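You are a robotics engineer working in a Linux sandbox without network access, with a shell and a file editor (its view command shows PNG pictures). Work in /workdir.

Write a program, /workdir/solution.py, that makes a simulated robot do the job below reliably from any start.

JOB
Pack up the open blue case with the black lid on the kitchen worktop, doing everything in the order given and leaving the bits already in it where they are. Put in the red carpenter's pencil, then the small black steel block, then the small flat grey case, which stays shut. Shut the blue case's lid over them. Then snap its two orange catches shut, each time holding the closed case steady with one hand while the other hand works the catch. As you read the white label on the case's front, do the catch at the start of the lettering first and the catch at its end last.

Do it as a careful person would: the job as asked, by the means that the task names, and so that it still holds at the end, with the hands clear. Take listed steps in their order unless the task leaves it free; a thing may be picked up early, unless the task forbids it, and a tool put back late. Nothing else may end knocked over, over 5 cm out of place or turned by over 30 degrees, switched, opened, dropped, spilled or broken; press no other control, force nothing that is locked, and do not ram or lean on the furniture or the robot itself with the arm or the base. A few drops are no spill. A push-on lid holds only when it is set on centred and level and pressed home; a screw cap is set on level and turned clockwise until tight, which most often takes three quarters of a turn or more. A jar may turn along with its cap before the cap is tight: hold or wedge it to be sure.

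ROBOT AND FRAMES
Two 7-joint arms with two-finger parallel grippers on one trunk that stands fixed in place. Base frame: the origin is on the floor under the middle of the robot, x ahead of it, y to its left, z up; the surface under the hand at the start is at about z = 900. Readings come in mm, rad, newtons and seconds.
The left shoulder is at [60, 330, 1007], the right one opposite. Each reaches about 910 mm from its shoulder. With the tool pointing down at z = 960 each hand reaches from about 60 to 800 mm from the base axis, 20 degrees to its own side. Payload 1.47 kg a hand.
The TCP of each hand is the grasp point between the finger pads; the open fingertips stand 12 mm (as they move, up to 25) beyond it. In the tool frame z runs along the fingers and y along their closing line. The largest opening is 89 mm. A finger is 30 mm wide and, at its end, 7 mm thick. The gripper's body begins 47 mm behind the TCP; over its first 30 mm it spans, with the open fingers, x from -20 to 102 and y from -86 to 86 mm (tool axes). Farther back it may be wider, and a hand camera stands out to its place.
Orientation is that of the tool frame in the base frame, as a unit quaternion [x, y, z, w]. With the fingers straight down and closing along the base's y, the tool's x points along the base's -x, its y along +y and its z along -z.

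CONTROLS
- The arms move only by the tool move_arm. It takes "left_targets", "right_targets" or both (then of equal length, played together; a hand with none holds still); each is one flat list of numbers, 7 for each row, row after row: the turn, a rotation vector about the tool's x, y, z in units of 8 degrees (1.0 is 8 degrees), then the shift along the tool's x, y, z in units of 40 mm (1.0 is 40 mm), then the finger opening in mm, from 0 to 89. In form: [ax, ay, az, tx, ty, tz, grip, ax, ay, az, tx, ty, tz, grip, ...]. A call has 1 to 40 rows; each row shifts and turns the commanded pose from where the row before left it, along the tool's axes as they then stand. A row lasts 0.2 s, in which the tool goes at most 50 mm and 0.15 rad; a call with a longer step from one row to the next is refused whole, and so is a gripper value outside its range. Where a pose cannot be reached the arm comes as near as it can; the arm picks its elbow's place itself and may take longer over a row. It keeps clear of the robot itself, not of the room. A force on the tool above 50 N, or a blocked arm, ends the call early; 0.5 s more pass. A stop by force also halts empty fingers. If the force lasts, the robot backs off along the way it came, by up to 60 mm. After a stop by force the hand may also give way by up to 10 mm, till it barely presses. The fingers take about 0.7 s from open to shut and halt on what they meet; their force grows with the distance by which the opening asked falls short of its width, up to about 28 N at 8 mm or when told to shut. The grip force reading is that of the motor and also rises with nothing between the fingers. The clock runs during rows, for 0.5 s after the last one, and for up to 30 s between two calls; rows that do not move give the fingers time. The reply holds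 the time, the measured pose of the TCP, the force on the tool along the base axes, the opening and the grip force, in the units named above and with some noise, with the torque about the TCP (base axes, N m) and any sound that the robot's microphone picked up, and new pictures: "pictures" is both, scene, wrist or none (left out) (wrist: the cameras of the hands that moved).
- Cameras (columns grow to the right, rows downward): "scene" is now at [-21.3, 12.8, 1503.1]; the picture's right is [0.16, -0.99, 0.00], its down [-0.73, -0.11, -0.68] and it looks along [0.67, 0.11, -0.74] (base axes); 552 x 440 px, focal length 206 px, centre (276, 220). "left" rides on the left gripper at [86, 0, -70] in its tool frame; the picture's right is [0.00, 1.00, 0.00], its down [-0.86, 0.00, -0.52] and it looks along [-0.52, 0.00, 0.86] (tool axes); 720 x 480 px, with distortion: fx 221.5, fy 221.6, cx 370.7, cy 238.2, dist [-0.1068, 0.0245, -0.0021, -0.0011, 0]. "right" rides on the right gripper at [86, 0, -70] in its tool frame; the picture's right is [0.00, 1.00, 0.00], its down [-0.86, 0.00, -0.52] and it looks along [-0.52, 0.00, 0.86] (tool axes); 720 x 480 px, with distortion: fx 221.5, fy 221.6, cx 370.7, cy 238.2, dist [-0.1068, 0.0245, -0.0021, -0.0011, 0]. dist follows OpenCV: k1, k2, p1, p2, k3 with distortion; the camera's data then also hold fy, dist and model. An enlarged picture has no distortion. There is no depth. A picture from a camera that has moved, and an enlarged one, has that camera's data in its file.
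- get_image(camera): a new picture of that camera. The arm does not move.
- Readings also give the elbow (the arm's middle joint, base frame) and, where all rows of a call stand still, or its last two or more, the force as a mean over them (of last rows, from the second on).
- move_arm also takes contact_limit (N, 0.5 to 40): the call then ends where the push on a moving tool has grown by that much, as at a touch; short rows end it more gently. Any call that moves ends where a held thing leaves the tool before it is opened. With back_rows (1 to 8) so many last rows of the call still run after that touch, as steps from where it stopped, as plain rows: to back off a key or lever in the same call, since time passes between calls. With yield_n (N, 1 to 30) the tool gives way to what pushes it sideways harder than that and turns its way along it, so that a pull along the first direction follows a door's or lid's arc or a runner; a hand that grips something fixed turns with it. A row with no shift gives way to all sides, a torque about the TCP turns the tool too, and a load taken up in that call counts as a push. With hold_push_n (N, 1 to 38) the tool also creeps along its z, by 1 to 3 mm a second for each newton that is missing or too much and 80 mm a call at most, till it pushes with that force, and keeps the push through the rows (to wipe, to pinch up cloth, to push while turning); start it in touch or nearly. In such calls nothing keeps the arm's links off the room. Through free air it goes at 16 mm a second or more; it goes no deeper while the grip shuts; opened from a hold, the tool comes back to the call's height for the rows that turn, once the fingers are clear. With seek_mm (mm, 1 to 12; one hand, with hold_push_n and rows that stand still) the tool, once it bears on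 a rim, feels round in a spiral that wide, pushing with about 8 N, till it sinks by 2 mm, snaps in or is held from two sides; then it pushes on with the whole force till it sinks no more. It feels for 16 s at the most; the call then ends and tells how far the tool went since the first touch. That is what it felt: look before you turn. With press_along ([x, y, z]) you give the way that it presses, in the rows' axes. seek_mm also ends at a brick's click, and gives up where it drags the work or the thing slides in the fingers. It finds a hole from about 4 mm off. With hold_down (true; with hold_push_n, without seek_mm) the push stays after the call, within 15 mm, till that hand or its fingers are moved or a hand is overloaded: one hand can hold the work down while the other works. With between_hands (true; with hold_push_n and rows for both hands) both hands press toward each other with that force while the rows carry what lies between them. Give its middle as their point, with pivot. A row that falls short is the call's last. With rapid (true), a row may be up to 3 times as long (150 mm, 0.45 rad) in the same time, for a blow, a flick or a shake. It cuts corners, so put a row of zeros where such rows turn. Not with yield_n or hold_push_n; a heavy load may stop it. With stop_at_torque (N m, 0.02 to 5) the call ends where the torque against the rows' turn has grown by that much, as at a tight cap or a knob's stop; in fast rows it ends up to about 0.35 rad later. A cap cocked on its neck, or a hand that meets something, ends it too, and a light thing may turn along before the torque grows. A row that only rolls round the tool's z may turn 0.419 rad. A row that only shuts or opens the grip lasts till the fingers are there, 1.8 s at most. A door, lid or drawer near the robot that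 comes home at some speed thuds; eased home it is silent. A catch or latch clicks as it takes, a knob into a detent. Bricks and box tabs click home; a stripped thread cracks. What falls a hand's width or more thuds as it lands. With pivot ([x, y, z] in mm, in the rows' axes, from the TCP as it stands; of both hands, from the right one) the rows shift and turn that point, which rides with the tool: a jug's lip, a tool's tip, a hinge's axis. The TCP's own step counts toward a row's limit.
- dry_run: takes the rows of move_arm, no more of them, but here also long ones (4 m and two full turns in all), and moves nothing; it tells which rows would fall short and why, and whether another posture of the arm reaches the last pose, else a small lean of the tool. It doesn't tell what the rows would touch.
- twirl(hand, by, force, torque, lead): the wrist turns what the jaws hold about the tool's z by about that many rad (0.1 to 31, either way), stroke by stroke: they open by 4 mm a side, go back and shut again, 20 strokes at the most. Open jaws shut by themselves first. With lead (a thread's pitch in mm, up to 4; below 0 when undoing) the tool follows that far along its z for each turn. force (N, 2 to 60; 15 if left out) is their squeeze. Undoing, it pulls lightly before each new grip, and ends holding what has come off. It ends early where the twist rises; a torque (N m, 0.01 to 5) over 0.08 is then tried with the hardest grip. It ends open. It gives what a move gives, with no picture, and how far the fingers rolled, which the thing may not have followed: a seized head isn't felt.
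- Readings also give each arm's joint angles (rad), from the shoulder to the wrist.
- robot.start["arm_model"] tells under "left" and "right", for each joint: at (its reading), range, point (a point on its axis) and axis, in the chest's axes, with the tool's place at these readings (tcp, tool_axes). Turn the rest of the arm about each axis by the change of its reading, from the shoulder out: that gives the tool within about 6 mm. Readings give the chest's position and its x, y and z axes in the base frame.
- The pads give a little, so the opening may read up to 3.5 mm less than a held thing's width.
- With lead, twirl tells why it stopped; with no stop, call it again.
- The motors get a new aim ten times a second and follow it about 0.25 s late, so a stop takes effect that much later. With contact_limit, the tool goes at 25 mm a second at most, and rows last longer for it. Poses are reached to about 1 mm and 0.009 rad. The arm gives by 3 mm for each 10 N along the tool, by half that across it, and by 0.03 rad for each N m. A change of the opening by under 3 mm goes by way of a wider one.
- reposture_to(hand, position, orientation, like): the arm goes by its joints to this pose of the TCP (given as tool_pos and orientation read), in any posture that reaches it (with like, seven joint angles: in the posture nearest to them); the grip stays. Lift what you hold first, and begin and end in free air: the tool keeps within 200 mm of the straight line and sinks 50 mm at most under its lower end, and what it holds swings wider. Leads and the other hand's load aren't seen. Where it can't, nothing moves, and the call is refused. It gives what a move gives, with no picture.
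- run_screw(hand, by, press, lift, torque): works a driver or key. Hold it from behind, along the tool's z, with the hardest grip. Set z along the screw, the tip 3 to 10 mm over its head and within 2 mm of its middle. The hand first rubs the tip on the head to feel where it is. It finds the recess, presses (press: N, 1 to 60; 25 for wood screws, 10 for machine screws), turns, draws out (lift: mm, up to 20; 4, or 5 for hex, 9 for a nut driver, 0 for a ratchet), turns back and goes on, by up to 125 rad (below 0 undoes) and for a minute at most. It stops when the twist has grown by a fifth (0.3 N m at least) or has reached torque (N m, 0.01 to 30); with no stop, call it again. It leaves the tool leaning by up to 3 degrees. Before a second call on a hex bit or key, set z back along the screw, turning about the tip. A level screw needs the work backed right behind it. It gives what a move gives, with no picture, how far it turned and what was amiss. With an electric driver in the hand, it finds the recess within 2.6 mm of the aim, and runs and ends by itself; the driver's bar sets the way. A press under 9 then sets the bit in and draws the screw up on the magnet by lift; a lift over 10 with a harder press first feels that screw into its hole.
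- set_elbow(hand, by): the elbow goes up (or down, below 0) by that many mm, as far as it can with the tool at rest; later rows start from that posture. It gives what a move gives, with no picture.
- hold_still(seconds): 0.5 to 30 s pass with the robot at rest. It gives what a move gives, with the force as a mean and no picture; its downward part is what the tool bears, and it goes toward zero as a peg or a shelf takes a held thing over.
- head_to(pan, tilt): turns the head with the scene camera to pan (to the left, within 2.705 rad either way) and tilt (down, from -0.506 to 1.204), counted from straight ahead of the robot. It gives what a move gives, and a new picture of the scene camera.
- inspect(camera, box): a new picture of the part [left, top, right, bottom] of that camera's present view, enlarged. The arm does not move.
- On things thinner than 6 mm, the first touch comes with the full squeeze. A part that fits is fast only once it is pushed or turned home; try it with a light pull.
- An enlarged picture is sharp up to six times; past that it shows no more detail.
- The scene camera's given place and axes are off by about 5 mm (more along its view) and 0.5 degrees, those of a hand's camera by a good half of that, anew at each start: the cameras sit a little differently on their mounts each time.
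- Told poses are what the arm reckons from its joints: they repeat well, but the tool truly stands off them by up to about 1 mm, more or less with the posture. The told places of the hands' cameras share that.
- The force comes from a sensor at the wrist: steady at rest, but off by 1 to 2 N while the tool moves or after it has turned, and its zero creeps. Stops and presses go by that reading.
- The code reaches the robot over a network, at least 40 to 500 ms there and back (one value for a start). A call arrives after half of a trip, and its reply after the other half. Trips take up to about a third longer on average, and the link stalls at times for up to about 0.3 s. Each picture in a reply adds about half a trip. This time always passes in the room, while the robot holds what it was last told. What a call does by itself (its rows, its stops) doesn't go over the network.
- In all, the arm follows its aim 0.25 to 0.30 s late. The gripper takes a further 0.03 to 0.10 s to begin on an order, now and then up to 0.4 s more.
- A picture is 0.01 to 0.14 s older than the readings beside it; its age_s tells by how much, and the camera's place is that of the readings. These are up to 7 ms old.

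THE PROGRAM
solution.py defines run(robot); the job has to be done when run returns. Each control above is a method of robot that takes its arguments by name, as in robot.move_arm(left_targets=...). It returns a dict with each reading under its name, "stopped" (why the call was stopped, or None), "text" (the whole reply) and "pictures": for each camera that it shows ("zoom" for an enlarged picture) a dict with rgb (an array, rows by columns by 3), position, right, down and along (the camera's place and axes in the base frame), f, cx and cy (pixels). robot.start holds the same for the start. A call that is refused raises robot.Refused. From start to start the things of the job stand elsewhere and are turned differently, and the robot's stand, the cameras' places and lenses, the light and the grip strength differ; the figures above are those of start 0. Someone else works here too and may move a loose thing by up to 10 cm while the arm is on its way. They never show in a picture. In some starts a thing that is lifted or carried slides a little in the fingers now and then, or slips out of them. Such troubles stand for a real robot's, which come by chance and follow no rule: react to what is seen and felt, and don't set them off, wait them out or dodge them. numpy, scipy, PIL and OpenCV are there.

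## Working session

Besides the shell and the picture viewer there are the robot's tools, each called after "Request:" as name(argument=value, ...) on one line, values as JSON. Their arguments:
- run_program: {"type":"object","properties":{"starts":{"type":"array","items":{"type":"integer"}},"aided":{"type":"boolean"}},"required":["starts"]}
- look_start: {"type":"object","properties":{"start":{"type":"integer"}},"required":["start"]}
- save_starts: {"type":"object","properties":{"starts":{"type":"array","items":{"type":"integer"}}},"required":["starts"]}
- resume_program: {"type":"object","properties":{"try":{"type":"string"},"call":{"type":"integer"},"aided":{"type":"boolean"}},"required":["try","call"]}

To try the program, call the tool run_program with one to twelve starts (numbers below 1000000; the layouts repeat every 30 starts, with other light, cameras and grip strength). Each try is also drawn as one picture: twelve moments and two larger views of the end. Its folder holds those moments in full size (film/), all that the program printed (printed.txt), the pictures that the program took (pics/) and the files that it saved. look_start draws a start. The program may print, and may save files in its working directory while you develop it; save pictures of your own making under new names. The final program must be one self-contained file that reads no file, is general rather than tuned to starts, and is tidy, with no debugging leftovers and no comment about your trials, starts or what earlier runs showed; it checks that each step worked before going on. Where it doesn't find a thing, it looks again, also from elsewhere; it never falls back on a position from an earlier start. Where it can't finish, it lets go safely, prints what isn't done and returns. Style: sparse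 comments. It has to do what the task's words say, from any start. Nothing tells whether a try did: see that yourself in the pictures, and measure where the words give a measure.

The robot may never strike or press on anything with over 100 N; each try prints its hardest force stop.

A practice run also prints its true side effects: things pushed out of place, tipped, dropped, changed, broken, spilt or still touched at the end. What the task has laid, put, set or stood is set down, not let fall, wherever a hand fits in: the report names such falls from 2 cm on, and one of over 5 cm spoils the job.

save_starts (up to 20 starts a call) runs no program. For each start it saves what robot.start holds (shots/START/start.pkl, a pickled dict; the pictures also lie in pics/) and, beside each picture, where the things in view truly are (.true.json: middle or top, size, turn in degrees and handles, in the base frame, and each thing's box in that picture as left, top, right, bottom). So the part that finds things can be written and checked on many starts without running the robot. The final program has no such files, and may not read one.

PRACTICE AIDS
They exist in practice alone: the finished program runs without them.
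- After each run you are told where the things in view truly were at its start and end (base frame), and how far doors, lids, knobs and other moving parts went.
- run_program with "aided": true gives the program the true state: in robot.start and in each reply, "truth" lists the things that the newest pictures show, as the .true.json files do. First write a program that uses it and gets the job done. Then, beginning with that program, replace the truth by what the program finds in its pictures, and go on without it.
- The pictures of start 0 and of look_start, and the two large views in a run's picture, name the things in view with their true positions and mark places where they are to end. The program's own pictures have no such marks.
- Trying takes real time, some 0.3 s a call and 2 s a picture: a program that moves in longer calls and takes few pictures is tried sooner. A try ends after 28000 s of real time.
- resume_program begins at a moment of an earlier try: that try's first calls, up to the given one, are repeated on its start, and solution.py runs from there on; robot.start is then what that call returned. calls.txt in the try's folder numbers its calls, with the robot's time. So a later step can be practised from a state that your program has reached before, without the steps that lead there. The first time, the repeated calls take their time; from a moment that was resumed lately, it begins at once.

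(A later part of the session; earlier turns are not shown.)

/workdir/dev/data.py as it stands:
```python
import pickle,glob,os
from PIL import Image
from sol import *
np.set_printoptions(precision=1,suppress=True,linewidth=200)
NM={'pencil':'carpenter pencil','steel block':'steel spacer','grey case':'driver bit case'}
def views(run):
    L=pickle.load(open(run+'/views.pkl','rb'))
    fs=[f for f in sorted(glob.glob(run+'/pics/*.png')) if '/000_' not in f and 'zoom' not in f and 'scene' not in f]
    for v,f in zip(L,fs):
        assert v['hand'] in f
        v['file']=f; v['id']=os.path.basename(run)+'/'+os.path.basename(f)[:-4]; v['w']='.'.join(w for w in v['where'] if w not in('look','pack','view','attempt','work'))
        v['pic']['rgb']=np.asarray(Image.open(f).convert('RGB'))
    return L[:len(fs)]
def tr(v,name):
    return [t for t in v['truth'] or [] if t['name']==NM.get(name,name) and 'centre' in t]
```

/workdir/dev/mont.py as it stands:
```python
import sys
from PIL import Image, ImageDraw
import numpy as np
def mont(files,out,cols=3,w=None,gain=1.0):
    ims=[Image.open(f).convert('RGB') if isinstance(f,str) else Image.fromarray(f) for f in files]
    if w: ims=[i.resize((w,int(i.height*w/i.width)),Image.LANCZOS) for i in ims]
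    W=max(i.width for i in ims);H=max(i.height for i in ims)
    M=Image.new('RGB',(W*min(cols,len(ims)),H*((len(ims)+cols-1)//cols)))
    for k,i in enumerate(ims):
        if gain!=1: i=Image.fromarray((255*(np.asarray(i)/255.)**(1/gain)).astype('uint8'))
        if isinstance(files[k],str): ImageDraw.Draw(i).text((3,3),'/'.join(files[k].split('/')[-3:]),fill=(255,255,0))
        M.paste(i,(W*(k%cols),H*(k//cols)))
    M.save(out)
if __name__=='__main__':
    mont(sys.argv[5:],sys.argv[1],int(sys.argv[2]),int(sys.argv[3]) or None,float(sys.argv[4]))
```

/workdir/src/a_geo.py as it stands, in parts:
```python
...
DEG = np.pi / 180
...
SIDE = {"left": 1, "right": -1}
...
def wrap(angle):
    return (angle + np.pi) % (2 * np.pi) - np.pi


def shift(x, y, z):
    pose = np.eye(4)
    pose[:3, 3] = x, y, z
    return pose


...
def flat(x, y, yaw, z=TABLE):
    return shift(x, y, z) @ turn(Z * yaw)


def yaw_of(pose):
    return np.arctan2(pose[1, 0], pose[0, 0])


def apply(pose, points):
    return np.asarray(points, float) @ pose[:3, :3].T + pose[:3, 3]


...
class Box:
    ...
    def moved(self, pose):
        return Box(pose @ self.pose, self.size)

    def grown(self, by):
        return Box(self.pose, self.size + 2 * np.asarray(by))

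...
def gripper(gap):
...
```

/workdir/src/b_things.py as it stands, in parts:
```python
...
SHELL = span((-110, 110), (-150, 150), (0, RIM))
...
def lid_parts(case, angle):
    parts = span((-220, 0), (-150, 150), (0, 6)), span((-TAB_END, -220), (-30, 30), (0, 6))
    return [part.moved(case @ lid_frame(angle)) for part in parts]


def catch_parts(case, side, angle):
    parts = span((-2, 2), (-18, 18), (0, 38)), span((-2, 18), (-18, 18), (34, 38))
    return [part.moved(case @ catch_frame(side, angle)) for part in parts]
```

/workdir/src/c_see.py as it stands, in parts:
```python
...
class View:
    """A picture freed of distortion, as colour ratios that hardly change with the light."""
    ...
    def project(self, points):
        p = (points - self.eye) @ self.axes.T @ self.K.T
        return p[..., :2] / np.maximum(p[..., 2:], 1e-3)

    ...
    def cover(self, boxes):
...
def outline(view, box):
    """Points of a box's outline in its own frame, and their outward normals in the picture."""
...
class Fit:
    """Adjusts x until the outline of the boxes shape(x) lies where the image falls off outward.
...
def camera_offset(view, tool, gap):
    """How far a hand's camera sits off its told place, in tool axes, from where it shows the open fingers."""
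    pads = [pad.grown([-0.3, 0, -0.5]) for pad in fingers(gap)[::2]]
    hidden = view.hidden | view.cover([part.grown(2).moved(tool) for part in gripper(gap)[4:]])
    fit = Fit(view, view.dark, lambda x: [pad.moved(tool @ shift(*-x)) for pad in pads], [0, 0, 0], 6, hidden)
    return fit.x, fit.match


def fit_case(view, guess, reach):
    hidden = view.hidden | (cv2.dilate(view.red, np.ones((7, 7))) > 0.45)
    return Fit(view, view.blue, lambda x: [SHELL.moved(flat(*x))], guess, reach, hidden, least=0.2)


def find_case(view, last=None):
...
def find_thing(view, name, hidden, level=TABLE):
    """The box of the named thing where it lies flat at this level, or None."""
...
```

```bash
cd /workdir/dev && cat >> data.py <<'E'
def prepared(run,cal=True):
    offs={h:[] for h in SIDE}
    for i,v in enumerate(views(run)):
        h=v['hand'];T=v['tool']
        if v['gap']>=88 and T[2,3]<1250:
            o,m=camera_offset(View(v['pic']),T,v['gap'])
            if m>0.8: offs[h].append(o)
        w=View(v['pic'],T[:3,:3]@np.median(offs[h] if cal and offs[h] else [np.zeros(3)],0))
        w.hidden|=w.cover([p.grown(1.5).moved(T) for p in gripper(v['gap'])])
        if v['held']: w.hidden|=w.cover([Box(*v['held']).grown(8).moved(T)])
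        t=tr(v,'boring bit case')
        v['C']=flat(*t[0]['centre'][:2],(t[0]['yaw']+90)*DEG) if t else v['case']
        yield v,w
def err(C,T):
    return 'None' if C is None else str(np.r_[(C-T)[:2,3],wrap(2*(yaw_of(C)-yaw_of(T)))/2/DEG])
E
cat > v2.py <<'E'
from data import *
import sys,time
for r in sys.argv[1:]:
    for (v,w),(_,w0) in zip(prepared(r),prepared(r,False)):
        if not v['lid']: continue
        C=v['C']; last=C@flat(2,-2,0.01,0); t0=time.time()
        f=fit_case(w,[*last[:2,3],yaw_of(last)],10)
        o=f"{v['id'][4:]:18s}{v['w'][-8:]:9s} raw {err(find_case(w0,last),C)} cal {err(find_case(w,last),C)} m{f.match:.2f} s{f.seen:.2f} cold {err(find_case(w),C)}"
        if not v['held']:
          hid=w.hidden|w.cover([b.grown(2) for b in [SHELL.moved(C)]+lid_parts(C,95*DEG)+catch_parts(C,'left',.78)+catch_parts(C,'right',.78)])
          for n in NM:
            if n in v['packed']: continue
            b=find_thing(w,n,hid); t=tr(v,n)
            if b and not t: o+=f' |{n[:3]} FALSE {b.centre}'
            elif b: 
                T=flat(*t[0]['centre'][:2],t[0]['yaw']*DEG)@shift(-10*(n=='pencil'),0,0)
                o+=f' |{n[:3]} {err(b.pose,T)} {b.size[2]:.0f} {b.fit.match:.2f}'
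            elif t: o+=f' |{n[:3]} -'
        print(o,f'{time.time()-t0:.0f}s')
E
python3 v2.py ../runs/009* ../runs/010* | sed 's/  */ /g;s/\[ /[/g'
```

```text
start0/001_left survey raw [-4.7 -4.7 0.1] cal [-4.7 -4.7 0.1] m0.89 s0.79 cold [-4.7 -4.6 0.2] |pen [-4.5 -1.1 -0.5] 8 1.00 |ste [-3.2 -2.5 -11.4] 18 0.92 |gre [-3.4 -2.2 1.6] 31 1.00 3s
start0/002_right survey raw [-2.9 6.1 0.2] cal [-2.9 6.1 0.2] m0.86 s0.78 cold [-2.9 6.1 0.2] |pen [-4.5 9.8 -0.6] 8 1.00 |ste [-2.4 2.8 -9.1] 18 0.86 |gre [-0.7 4.8 -0.8] 31 0.81 2s
start0/005_left survey raw [2.1 -2.4 -0.1] cal [-0.6 1. -0.8] m0.64 s0.92 cold [-0.6 1. -0.8] |pen [0.9 -0.3 -0. ] 8 1.00 |ste - |gre - 1s
start0/008_right survey raw [1.8 2.9 0.4] cal None m0.63 s0.49 cold None |pen - |ste [1.8 -1.2 1.8] 18 1.00 |gre - 1s
start0/010_left k_inside raw [0.6 -0.8 0.2] cal None m0.55 s0.91 cold None |pen - |ste [0.4 1.8 1.6] 18 0.98 |gre [2.1 -0.6 -0.3] 31 0.92 1s
start0/013_left take raw [0.8 -2.6 0.6] cal [-2.1 -1.9 0.1] m0.73 s0.44 cold None |pen [-1. -2.1 0.5] 8 0.99 |ste - |gre - 1s
start0/025_left put raw [-1.6 -1. -0.3] cal None m0.60 s0.40 cold None 0s
start0/037_left k_inside raw [0.7 -0.7 0.2] cal None m0.55 s0.91 cold None |ste [0.7 2.1 2.1] 18 0.98 |gre [2.4 -0.5 -0.5] 31 0.91 1s
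start0/041_right take raw None cal None m0.51 s0.24 cold None |ste [0.6 -0.9 -0.7] 18 1.00 |gre [1.9 -0.6 -1.2] 31 0.94 1s
start0/052_right put raw [6.5 2.3 -0.2] cal [-2.9 3.5 -0.1] m0.74 s0.35 cold None 0s
start0/064_right k_inside raw [3.2 -5.3 0.2] cal None m0.55 s0.90 cold None |gre [2.6 -2.1 -0.4] 31 0.90 0s
start0/066_right take raw None cal None m0.97 s0.27 cold None |gre [1.8 -2.4 0.4] 31 0.85 0s
start15/001_left survey raw None cal None m0.41 s0.91 cold None |pen [6.2 26.4 0.8] 8 0.75 |ste [-2.2 0.6 -4.2] 18 0.96 |gre [-0.6 -0.6 0.1] 31 0.96 2s
start15/002_right survey raw None cal None m0.57 s0.88 cold None |pen - |ste [1.9 1. -10.5] 18 0.96 |gre [3.7 2.3 -0.4] 31 0.94 2s
start15/005_left survey raw [0.8 3.1 -0.1] cal [-0.2 -0.9 -0.1] m0.89 s0.63 cold [-0.2 -0.9 -0.1] |pen [1. 0.6 0.5] 8 1.00 |ste [46. 764.6 -84.4] 18 0.80 |gre [-152.8 682.2 23.1] 31 0.76 2s
start15/008_right survey raw [-2.9 -1.8 -0.3] cal [0.7 1.4 -0.3] m0.83 s0.67 cold [0.7 1.4 -0.3] |pen - |ste [0.8 -2.1 4.7] 18 1.00 |gre [-154.3 -97.8 22.4] 31 0.73 1s
start15/010_left k_inside raw None cal None m0.55 s0.90 cold None |pen - |ste [-0.4 2.9 -0.1] 18 0.90 |gre [0.4 -0.1 -0.2] 31 0.87 2s
start15/013_left take raw None cal None m0.37 s0.49 cold None |pen [0.6 -0.5 0. ] 8 1.00 |ste - |gre - 1s
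start16/001_left survey raw [-5.2 -7.7 -0.5] cal [-5.2 -7.7 -0.5] m0.86 s0.80 cold [-5.2 -7.7 -0.5] |pen [-4. -3.6 -0.3] 8 0.97 |ste [-4.9 -2.6 -5.4] 18 1.00 |gre [-2.9 -2.3 -0.3] 31 1.00 3s
start16/002_right survey raw [1.8 4.9 -0.1] cal [1.8 4.9 -0.1] m0.78 s0.79 cold [1.8 4.7 -0.1] |pen - |ste [-4.5 -0.3 1.6] 35 0.82 |gre [2.6 -0.9 -0.1] 31 0.99 4s
start16/005_left survey raw [4.3 -1.5 -0.3] cal [3. -1.8 0.1] m0.69 s0.67 cold [3. -1.8 0.1] |pen [4.9 0.3 -1.1] 8 1.00 |ste [6.1 0.5 -7. ] 18 0.86 |gre - 2s
start16/008_right survey raw [-0.7 -3.8 -0.2] cal [-0.5 0.2 -0.2] m0.90 s0.40 cold None |pen - |ste [-0. -2.2 1.5] 18 0.93 |gre [-0.8 -2.2 -0. ] 31 0.84 2s
start16/010_left k_inside raw [1.4 1.7 -0.1] cal [0.1 2.2 -0.2] m0.60 s0.89 cold [0.1 2.2 -0.2] |pen - |ste - |gre [3.5 -3.1 -0.7] 31 0.86 1s
start16/013_left take raw [-0.6 0.6 0.1] cal [-1.7 -1.2 0.1] m0.60 s0.85 cold [-1.7 -1.2 0.1] |pen [-0.4 -0.4 -0.3] 8 0.95 |ste - |gre - 2s
start2/001_left survey raw [-7.2 -13.6 -0.3] cal [-7.2 -13.6 -0.3] m0.73 s0.81 cold [-7.2 -13.6 -0.3] |pen [-5. -9.8 -0.4] 8 1.00 |ste [-8.9 -1.8 -0.4] 35 1.00 |gre [-7.7 -7.2 -2.4] 31 0.90 5s
start2/002_right survey raw [-5.5 1.6 -0.2] cal [-5.5 1.6 -0.2] m0.63 s0.74 cold [-5.5 1.6 -0.2] |pen [-3.8 -3.5 -1.2] 8 0.92 |ste [-2. 0.5 2.6] 18 1.00 |gre [-6.3 3.4 -1. ] 31 0.91 2s
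start2/005_left survey raw [-2.9 5.2 -0.8] cal [-4.1 -0.7 -0.8] m0.72 s0.69 cold [-4.1 -0.7 -0.8] |pen [0.9 0.9 -1.3] 8 0.96 |ste [0. 5.7 -11. ] 18 0.80 |gre - 2s
start2/008_right survey raw None cal None m0.58 s0.58 cold None |pen [-1.5 0.6 -1.3] 8 1.00 |ste [1.3 -3.8 -4.4] 18 0.93 |gre [-366.1 -208.1 -0. ] 31 0.75 1s
start2/010_left k_inside raw None cal None m0.55 s0.91 cold None |pen - |ste - |gre [-1. 2.1 -0.4] 31 0.91 1s
start2/013_left take raw [-8.4 -2.8 -1. ] cal [-1.6 -2.8 -0.9] m0.76 s0.52 cold None |pen [-0.3 -2. -1. ] 8 0.96 |ste - |gre - 1s
start2/025_left put raw None cal None m0.61 s0.40 cold None 0s
start2/037_left k_inside raw None cal None m0.55 s0.90 cold None |ste - |gre [-1.2 2.4 -0.5] 31 0.84 1s
start2/041_right take raw None cal None m0.84 s0.18 cold None |ste [0.2 -0.7 -1.3] 18 0.97 |gre - 1s
start2/051_right put raw [-3.9 6.2 -0.3] cal [-2.6 2.6 -0.3] m0.72 s0.36 cold None 0s
start2/063_right k_inside raw None cal None m0.55 s0.91 cold None |gre [1.3 -1.9 -0.1] 31 0.87 1s
start2/066_right take raw None cal None m0.39 s0.16 cold None |gre - 0s
start2/076_right put raw None cal None m0.58 s0.48 cold None 0s
start2/087_right k_inside raw None cal None m0.55 s0.91 cold None 0s
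start2/091_left shut_lid raw [-6.3 12.7 -0.8] cal [-1.4 10.9 -0.8] m0.93 s0.36 cold None 0s
start23/001_left survey raw [-3.2 -3.7 0.2] cal [-3.2 -3.7 0.2] m0.74 s0.85 cold [-3.3 -3.6 0.3] |pen [2. -2.1 -1.5] 8 1.00 |ste [-299.2 3.3 51.3] 35 0.82 |gre [-5. 0.3 -1.2] 31 0.95 3s
start23/002_right survey raw None cal None m0.57 s0.88 cold None |pen [-8.9 -2.9 -1.4] 8 0.96 |ste [-9.2 -2.2 14.9] 18 0.79 |gre [-7.2 -0.8 -0.5] 31 0.95 4s
start23/005_left survey raw None cal None m0.56 s0.80 cold None |pen [1.3 0.1 -0.7] 8 1.00 |ste [-243.3 412.1 40.5] 35 0.88 |gre [-214.2 591.9 22.3] 31 0.77 2s
start23/008_right survey raw [4. 3.4 0.5] cal [1. 3.4 0.5] m0.73 s0.51 cold [1. 3.4 0.5] |pen - |ste [3. 0.8 -2.8] 18 1.00 |gre [5.3 1. 1.3] 31 0.81 2s
start23/010_left k_inside raw [-4. 0.4 -0.8] cal None m0.55 s0.91 cold None |pen [2.2 0.2 -1.3] 8 0.96 |ste - |gre [-4. 0.7 -1.2] 31 0.93 2s
start23/013_left take raw None cal None m0.77 s0.22 cold None |pen [0.5 -2.8 -0.6] 8 0.96 |ste - |gre - 1s
start23/024_left put raw None cal None m0.61 s0.40 cold None 0s
start23/036_left k_inside raw [-3.6 1.2 -0.9] cal None m0.57 s0.91 cold None |ste [-295.1 399.2 -19.2] 18 0.85 |gre [-3. -0.5 -1.1] 31 0.93 2s
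start23/040_right take raw None cal None m0.65 s0.42 cold None |ste [0.5 -1.2 -1.6] 18 0.84 |gre [1.5 -0.9 -1.3] 31 0.85 2s
start28/001_left survey raw [6.1 -2.1 -0.8] cal [6.1 -2.1 -0.8] m0.81 s0.74 cold [6.1 -2.1 -0.9] |pen [13.8 1.1 0.5] 8 1.00 |ste [2.3 1.6 2.8] 18 0.92 |gre [4.2 -0.4 -1.4] 31 1.00 3s
start28/002_right survey raw [-4.7 -1.3 -0. ] cal [-4.7 -1.3 -0. ] m0.73 s1.00 cold [-4.9 -1.4 -0.2] |pen - |ste [-3.3 -0.2 -8.2] 18 0.91 |gre - 4s
start28/005_left survey raw [-5.3 -0.2 0.5] cal [-7.5 3.3 0.3] m0.78 s0.36 cold None |pen - |ste [51.6 1079.4 -79. ] 18 0.77 |gre [-409.3 915.9 31.8] 31 0.76 3s
start28/008_right survey raw [-0.7 2.8 -0.1] cal None m0.56 s0.88 cold None |pen - |ste [-0. 3. -3.] 18 0.98 |gre [-0.2 2.7 0.2] 31 0.94 3s
start28/011_left k_inside raw [-2.1 0.2 -0.4] cal None m0.55 s0.90 cold None |pen - |ste [-0.7 6.1 -3.8] 18 0.90 |gre [-2.6 3.2 0.5] 31 0.88 2s
start28/014_left take raw None cal None m0.32 s0.46 cold None |pen [-3. -0.1 0.2] 8 0.96 |ste - |gre - 0s
start28/025_left put raw [-2.1 0.4 -0.3] cal [-4.3 6.7 -0.2] m0.60 s0.75 cold [-4.3 6.7 -0.2] 0s
start28/037_left k_inside raw [-2.3 -0.2 -0.4] cal None m0.55 s0.91 cold None |ste [-1.4 5.9 -3.3] 18 0.90 |gre [-3. 2.9 0.5] 31 0.90 2s
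start28/041_right take raw None cal None m1.00 s0.23 cold None |ste [-296.8 274.4 -51. ] 35 0.93 |gre [-0.1 -0.6 -2.2] 31 0.76 2s
start9/001_left survey raw [-0.6 -6.3 -0.2] cal [-0.6 -6.3 -0.2] m0.85 s0.79 cold [-0.6 -6.2 -0.2] |pen [3.2 -3. -0.1] 8 0.97 |ste [-0.4 3.3 -0.6] 18 1.00 |gre [0. 2.1 0.9] 31 0.94 7s
start9/002_right survey raw [2.6 0.2 0.1] cal [2.6 0.2 0.1] m0.97 s0.76 cold [2.4 0.1 0. ] |pen [4.1 -2. 1.2] 8 0.77 |ste [1.2 -2. 8.9] 18 0.92 |gre [2.8 -4.1 0.1] 31 1.00 6s
start9/005_left survey raw [-1.9 5.7 -0. ] cal [-1.9 5.7 -0. ] m0.78 s0.40 cold None |pen [-0.2 6.2 -0.4] 8 0.94 |ste [92.3 892.8 -5. ] 18 0.80 |gre [-418. 724.1 -22.9] 31 0.80 3s
start9/008_right survey raw [-2.6 1.8 0.1] cal [-2.6 1.8 0.1] m0.99 s0.43 cold None |pen - |ste [-3.3 0.1 2.4] 18 1.00 |gre [-3.2 0.2 0. ] 31 0.95 2s
start9/010_left k_inside raw None cal None m0.55 s0.91 cold None |pen - |ste [1.7 4.3 -9. ] 18 0.84 |gre [0.8 2.6 -0.2] 31 0.87 2s
start9/013_left take raw [2.2 5.6 0.1] cal [0.9 -0.2 -0.1] m0.87 s0.42 cold None |pen [1.6 0.8 -0.2] 8 0.96 |ste - |gre - 3s
start9/025_left put raw [-7.4 7. 0.1] cal [-3.7 4.3 0.1] m0.76 s0.56 cold [-3.6 4.2 0.1] 0s
start9/037_left k_inside raw None cal None m0.55 s0.91 cold None |ste [1.3 4.2 -9.6] 18 0.86 |gre [0.7 2.4 -0.1] 31 0.86 2s
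start9/041_right take raw None cal None m0.00 s0.00 cold None |ste [-0.7 -0.2 0.7] 18 0.99 |gre [-393. -54.3 74.6] 31 0.76 2s
start9/051_right put raw [1. 2.4 -0.1] cal [4.1 4. -0.1] m0.72 s0.43 cold None 0s
start9/063_right k_inside raw None cal None m0.55 s0.91 cold None |gre [-0.7 1.7 -0.4] 31 0.89 1s
start9/066_right take raw None cal None m0.57 s0.30 cold None |gre [1.6 -0.6 -0.2] 31 0.81 0s
start9/076_right put raw [-4.3 -4.4 0.1] cal [-3.3 -6.5 0.1] m0.67 s0.75 cold [-3.3 -6.5 0.1] 0s
start9/087_right k_inside raw None cal None m0.55 s0.91 cold None 0s
start9/091_left shut_lid raw [3.1 -12.1 -0.3] cal [-0.5 1. -0.3] m1.00 s0.40 cold None 0s
```

```bash
cd /workdir/dev && cat >> data.py <<'E'
from mont import mont
def draw(w,boxes,img=None,k=2,crop=None):
    im=np.exp(w.log)-6 if img is None else np.dstack([img]*3)
    if img is None: im=255*np.clip(im/np.percentile(im,90),0,1)**.7
    im=cv2.resize(np.clip(im,0,255).astype(np.uint8),None,fx=k,fy=k,interpolation=cv2.INTER_CUBIC)
    for b in boxes:
        for p in w.project(apply(b.pose,outline(w,b)[0])):
            x,y=((p+.5)*k-.5).round().astype(int)
            if 0<=x<im.shape[1] and 0<=y<im.shape[0]: im[y,x]=(0,255,0)
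    if crop: im=im[crop[1]*k:crop[3]*k,crop[0]*k:crop[2]*k]
    return im
E
python3 - <<'E'
from data import *
ims=[]
for r in sorted(glob.glob('../runs/009*')+glob.glob('../runs/010*')):
  for v,w in prepared(r):
    if v['w']=='survey.look_inside':
        C=v['C']
        f=Fit(w,w.blue,lambda x:[Box(flat(*x[:3],935),(x[3],x[4],70))],[*C[:2,3],yaw_of(C),220,300],10,w.hidden,.2)
        print(v['id'],f.x[:2]-C[:2,3],f.x[3:],f.match)
    if v['id'] in('010_start2/010_left','010_start2/051_right'):
        ims+=[draw(w,[SHELL.moved(v['C'])],crop=(170,40,650,400)),draw(w,[SHELL.moved(v['C'])],w.blue*150+50,crop=(170,40,650,400))]
mont(ims,'m.png',2)
E
```

```text
009_start0/010_left [-2.8  0.7] [220. 300.] 0.5509708737864077
010_start15/010_left [-2.   2.4] [220. 300.] 0.5498783454987834
010_start16/010_left [ 0.1 -2.2] [220. 300.] 0.6343825665859564
010_start2/010_left [-1.8 -2. ] [220. 300.] 0.5523114355231143
010_start23/010_left [-3.6  2.8] [220. 300.] 0.5485436893203883
010_start28/011_left [-4.5  5.2] [220. 300.] 0.6155717761557178
010_start9/010_left [-2.7 -3.1] [220. 300.] 0.5503685503685504
```

View /workdir/dev/m.png

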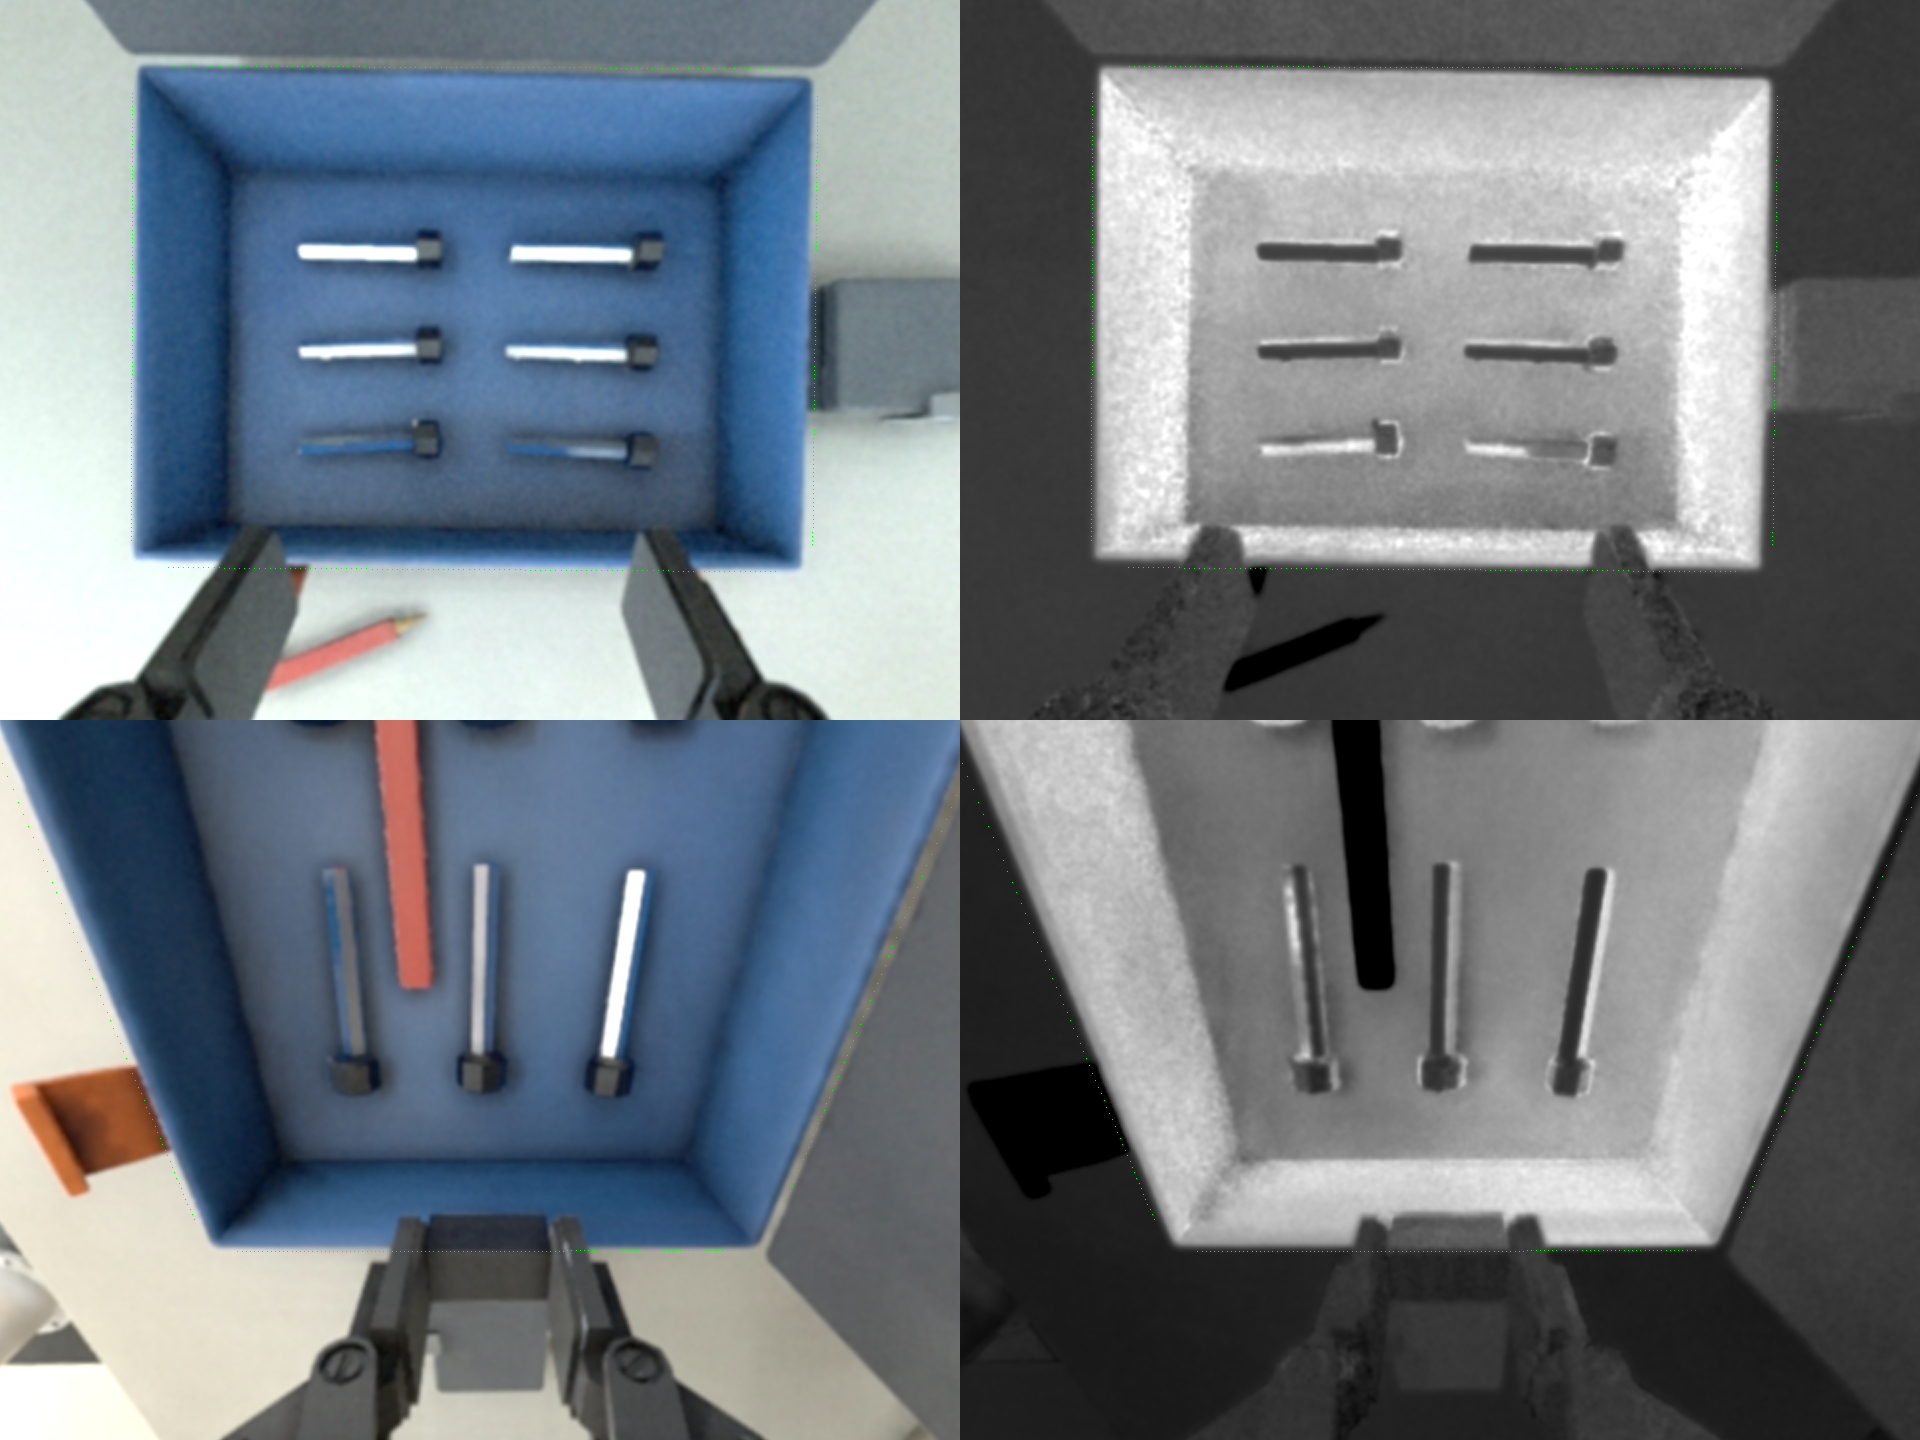

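```bash
cd /workdir/dev && python3 - <<'E'
from data import *
for r in sorted(glob.glob('../runs/009*')+glob.glob('../runs/010*')):
  for (v,w),(_,w0) in zip(prepared(r),prepared(r,False)):
    if v['w'].endswith('look_inside') or v['w']=='put':
        C=v['C'];o=f"{v['id'][4:]:18s}{v['w'][-6:]:7s}"
        for ww in (w0,w):
            hid=ww.hidden|(cv2.dilate(ww.red, np.ones((7, 7))) > 0.45)
            f=Fit(ww,ww.blue,lambda x:[SHELL.moved(flat(*x))],[*C[:2,3],yaw_of(C),900],10,hid,.2)
            o+=f" {err(flat(*f.x),C):18s} dz {f.x[3]-900:5.1f} m {f.match:.2f} |"
        print(o,v['pic']['f'])
E
```

```text
start0/010_left   inside  [ 1.1 -0.6  0.1]   dz  -0.9 m 1.00 | [ 0.5 -0.1  0.1]   dz  -4.0 m 1.00 | 221.5
start0/025_left   put     [-0.5 -0.2 -0.1]   dz  -1.3 m 1.00 | [-0.8 -0.2 -0.1]   dz  -4.2 m 1.00 | 221.5
start0/037_left   inside  [ 1.1 -0.6  0.2]   dz  -0.8 m 1.00 | [ 0.8 -0.2  0.2]   dz  -4.0 m 1.00 | 221.5
start0/052_right  put     [ 5.   3.7 -0.1]   dz   1.7 m 1.00 | [ 0.7 -0.1 -0.1]   dz  -4.1 m 1.00 | 221.5
start0/064_right  inside  [ 1.2 -5.4  0.1]   dz   2.6 m 1.00 | [ 1.3 -0.8  0.1]   dz  -4.0 m 1.00 | 221.5
start15/010_left  inside  [ 2.4  4.  -0. ]   dz  -4.3 m 1.00 | [ 1.4  0.1 -0. ]   dz  -4.1 m 1.00 | 221.5
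start16/010_left  inside  [ 1.9  1.5 -0. ]   dz  -1.4 m 1.00 | [ 2.6 -0.3 -0. ]   dz  -3.5 m 1.00 | 221.5
start2/010_left   inside  [ 3.9  6.3 -0.6]   dz  -5.0 m 0.99 | [ 1.6  1.  -0.6]   dz  -4.2 m 1.00 | 221.5
start2/025_left   put     [ 7.  -0.5 -0.5]   dz  -5.1 m 1.00 | [ 1.6  0.3 -0.5]   dz  -3.3 m 1.00 | 221.5
start2/037_left   inside  [ 4.2  6.  -0.7]   dz  -5.2 m 1.00 | [ 1.8  0.8 -0.7]   dz  -4.7 m 1.00 | 221.5
start2/051_right  put     [ 2.1 -0.5 -0.2]   dz  -7.8 m 1.00 | [ 0.3 -0.7 -0.2]   dz  -3.8 m 1.00 | 221.5
start2/063_right  inside  [ 4.3 -2.7 -0.1]   dz  -7.9 m 1.00 | [ 2.1 -0.9 -0.1]   dz  -4.9 m 1.00 | 221.5
start2/076_right  put     [ 1.8 -2.1 -0.4]   dz  -8.0 m 1.00 | [ 1.3 -0.4 -0.4]   dz  -4.5 m 1.00 | 221.5
start2/087_right  inside  [ 4.3 -2.6 -0.1]   dz  -8.2 m 1.00 | [ 2.1 -0.9 -0.1]   dz  -5.2 m 1.00 | 221.5
start23/010_left  inside  [-0.9 -1.4 -0.7]   dz  -4.1 m 0.97 | [ 0.2 -0.9 -0.7]   dz  -4.9 m 0.97 | 221.5
start23/024_left  put     [-2.6 -0.2 -1.2]   dz  -1.5 m 1.00 | [-2.6 -0.2 -1.2]   dz  -2.7 m 1.00 | 221.5
start23/036_left  inside  [-0.5 -1.6 -0.7]   dz  -4.0 m 0.98 | [ 1.1 -1.5 -0.7]   dz  -4.4 m 0.98 | 221.5
start28/011_left  inside  [ 0.2  0.4 -0.3]   dz  -2.9 m 1.00 | [ 0.5  0.8 -0.3]   dz  -5.8 m 1.00 | 221.5
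start28/025_left  put     [-1.  -0.  -0.2]   dz  -2.1 m 1.00 | [-1.4  0.2 -0.2]   dz  -5.1 m 1.00 | 221.5
start28/037_left  inside  [ 0.1  0.3 -0.3]   dz  -2.9 m 1.00 | [-0.1  0.6 -0.3]   dz  -5.8 m 1.00 | 221.5
start9/010_left   inside  [ 0.7  1.3 -0. ]   dz -10.8 m 1.00 | [0.8 0.9 0. ]      dz  -4.9 m 1.00 | 221.5
start9/025_left   put     [1.7 1.3 0.1]      dz -10.9 m 1.00 | [0.6 1.5 0. ]      dz  -5.2 m 1.00 | 221.5
start9/037_left   inside  [0.7 1.4 0. ]      dz -10.9 m 1.00 | [ 0.5  0.6 -0. ]   dz  -5.1 m 1.00 | 221.5
start9/051_right  put     [-1.1  0.1 -0.1]   dz  -2.8 m 1.00 | [ 0.4  0.1 -0.1]   dz  -4.7 m 1.00 | 221.5
start9/063_right  inside  [-2.5  0.1  0. ]   dz  -5.3 m 1.00 | [-0.7  0.2  0. ]   dz  -5.9 m 1.00 | 221.5
start9/076_right  put     [-3.8  0.3  0.1]   dz  -3.7 m 1.00 | [-2.5  0.5  0.1]   dz  -5.6 m 1.00 | 221.5
start9/087_right  inside  [-2.5 -0.1  0.1]   dz  -5.1 m 1.00 | [-0.8  0.   0.1]   dz  -5.8 m 1.00 | 221.5
```

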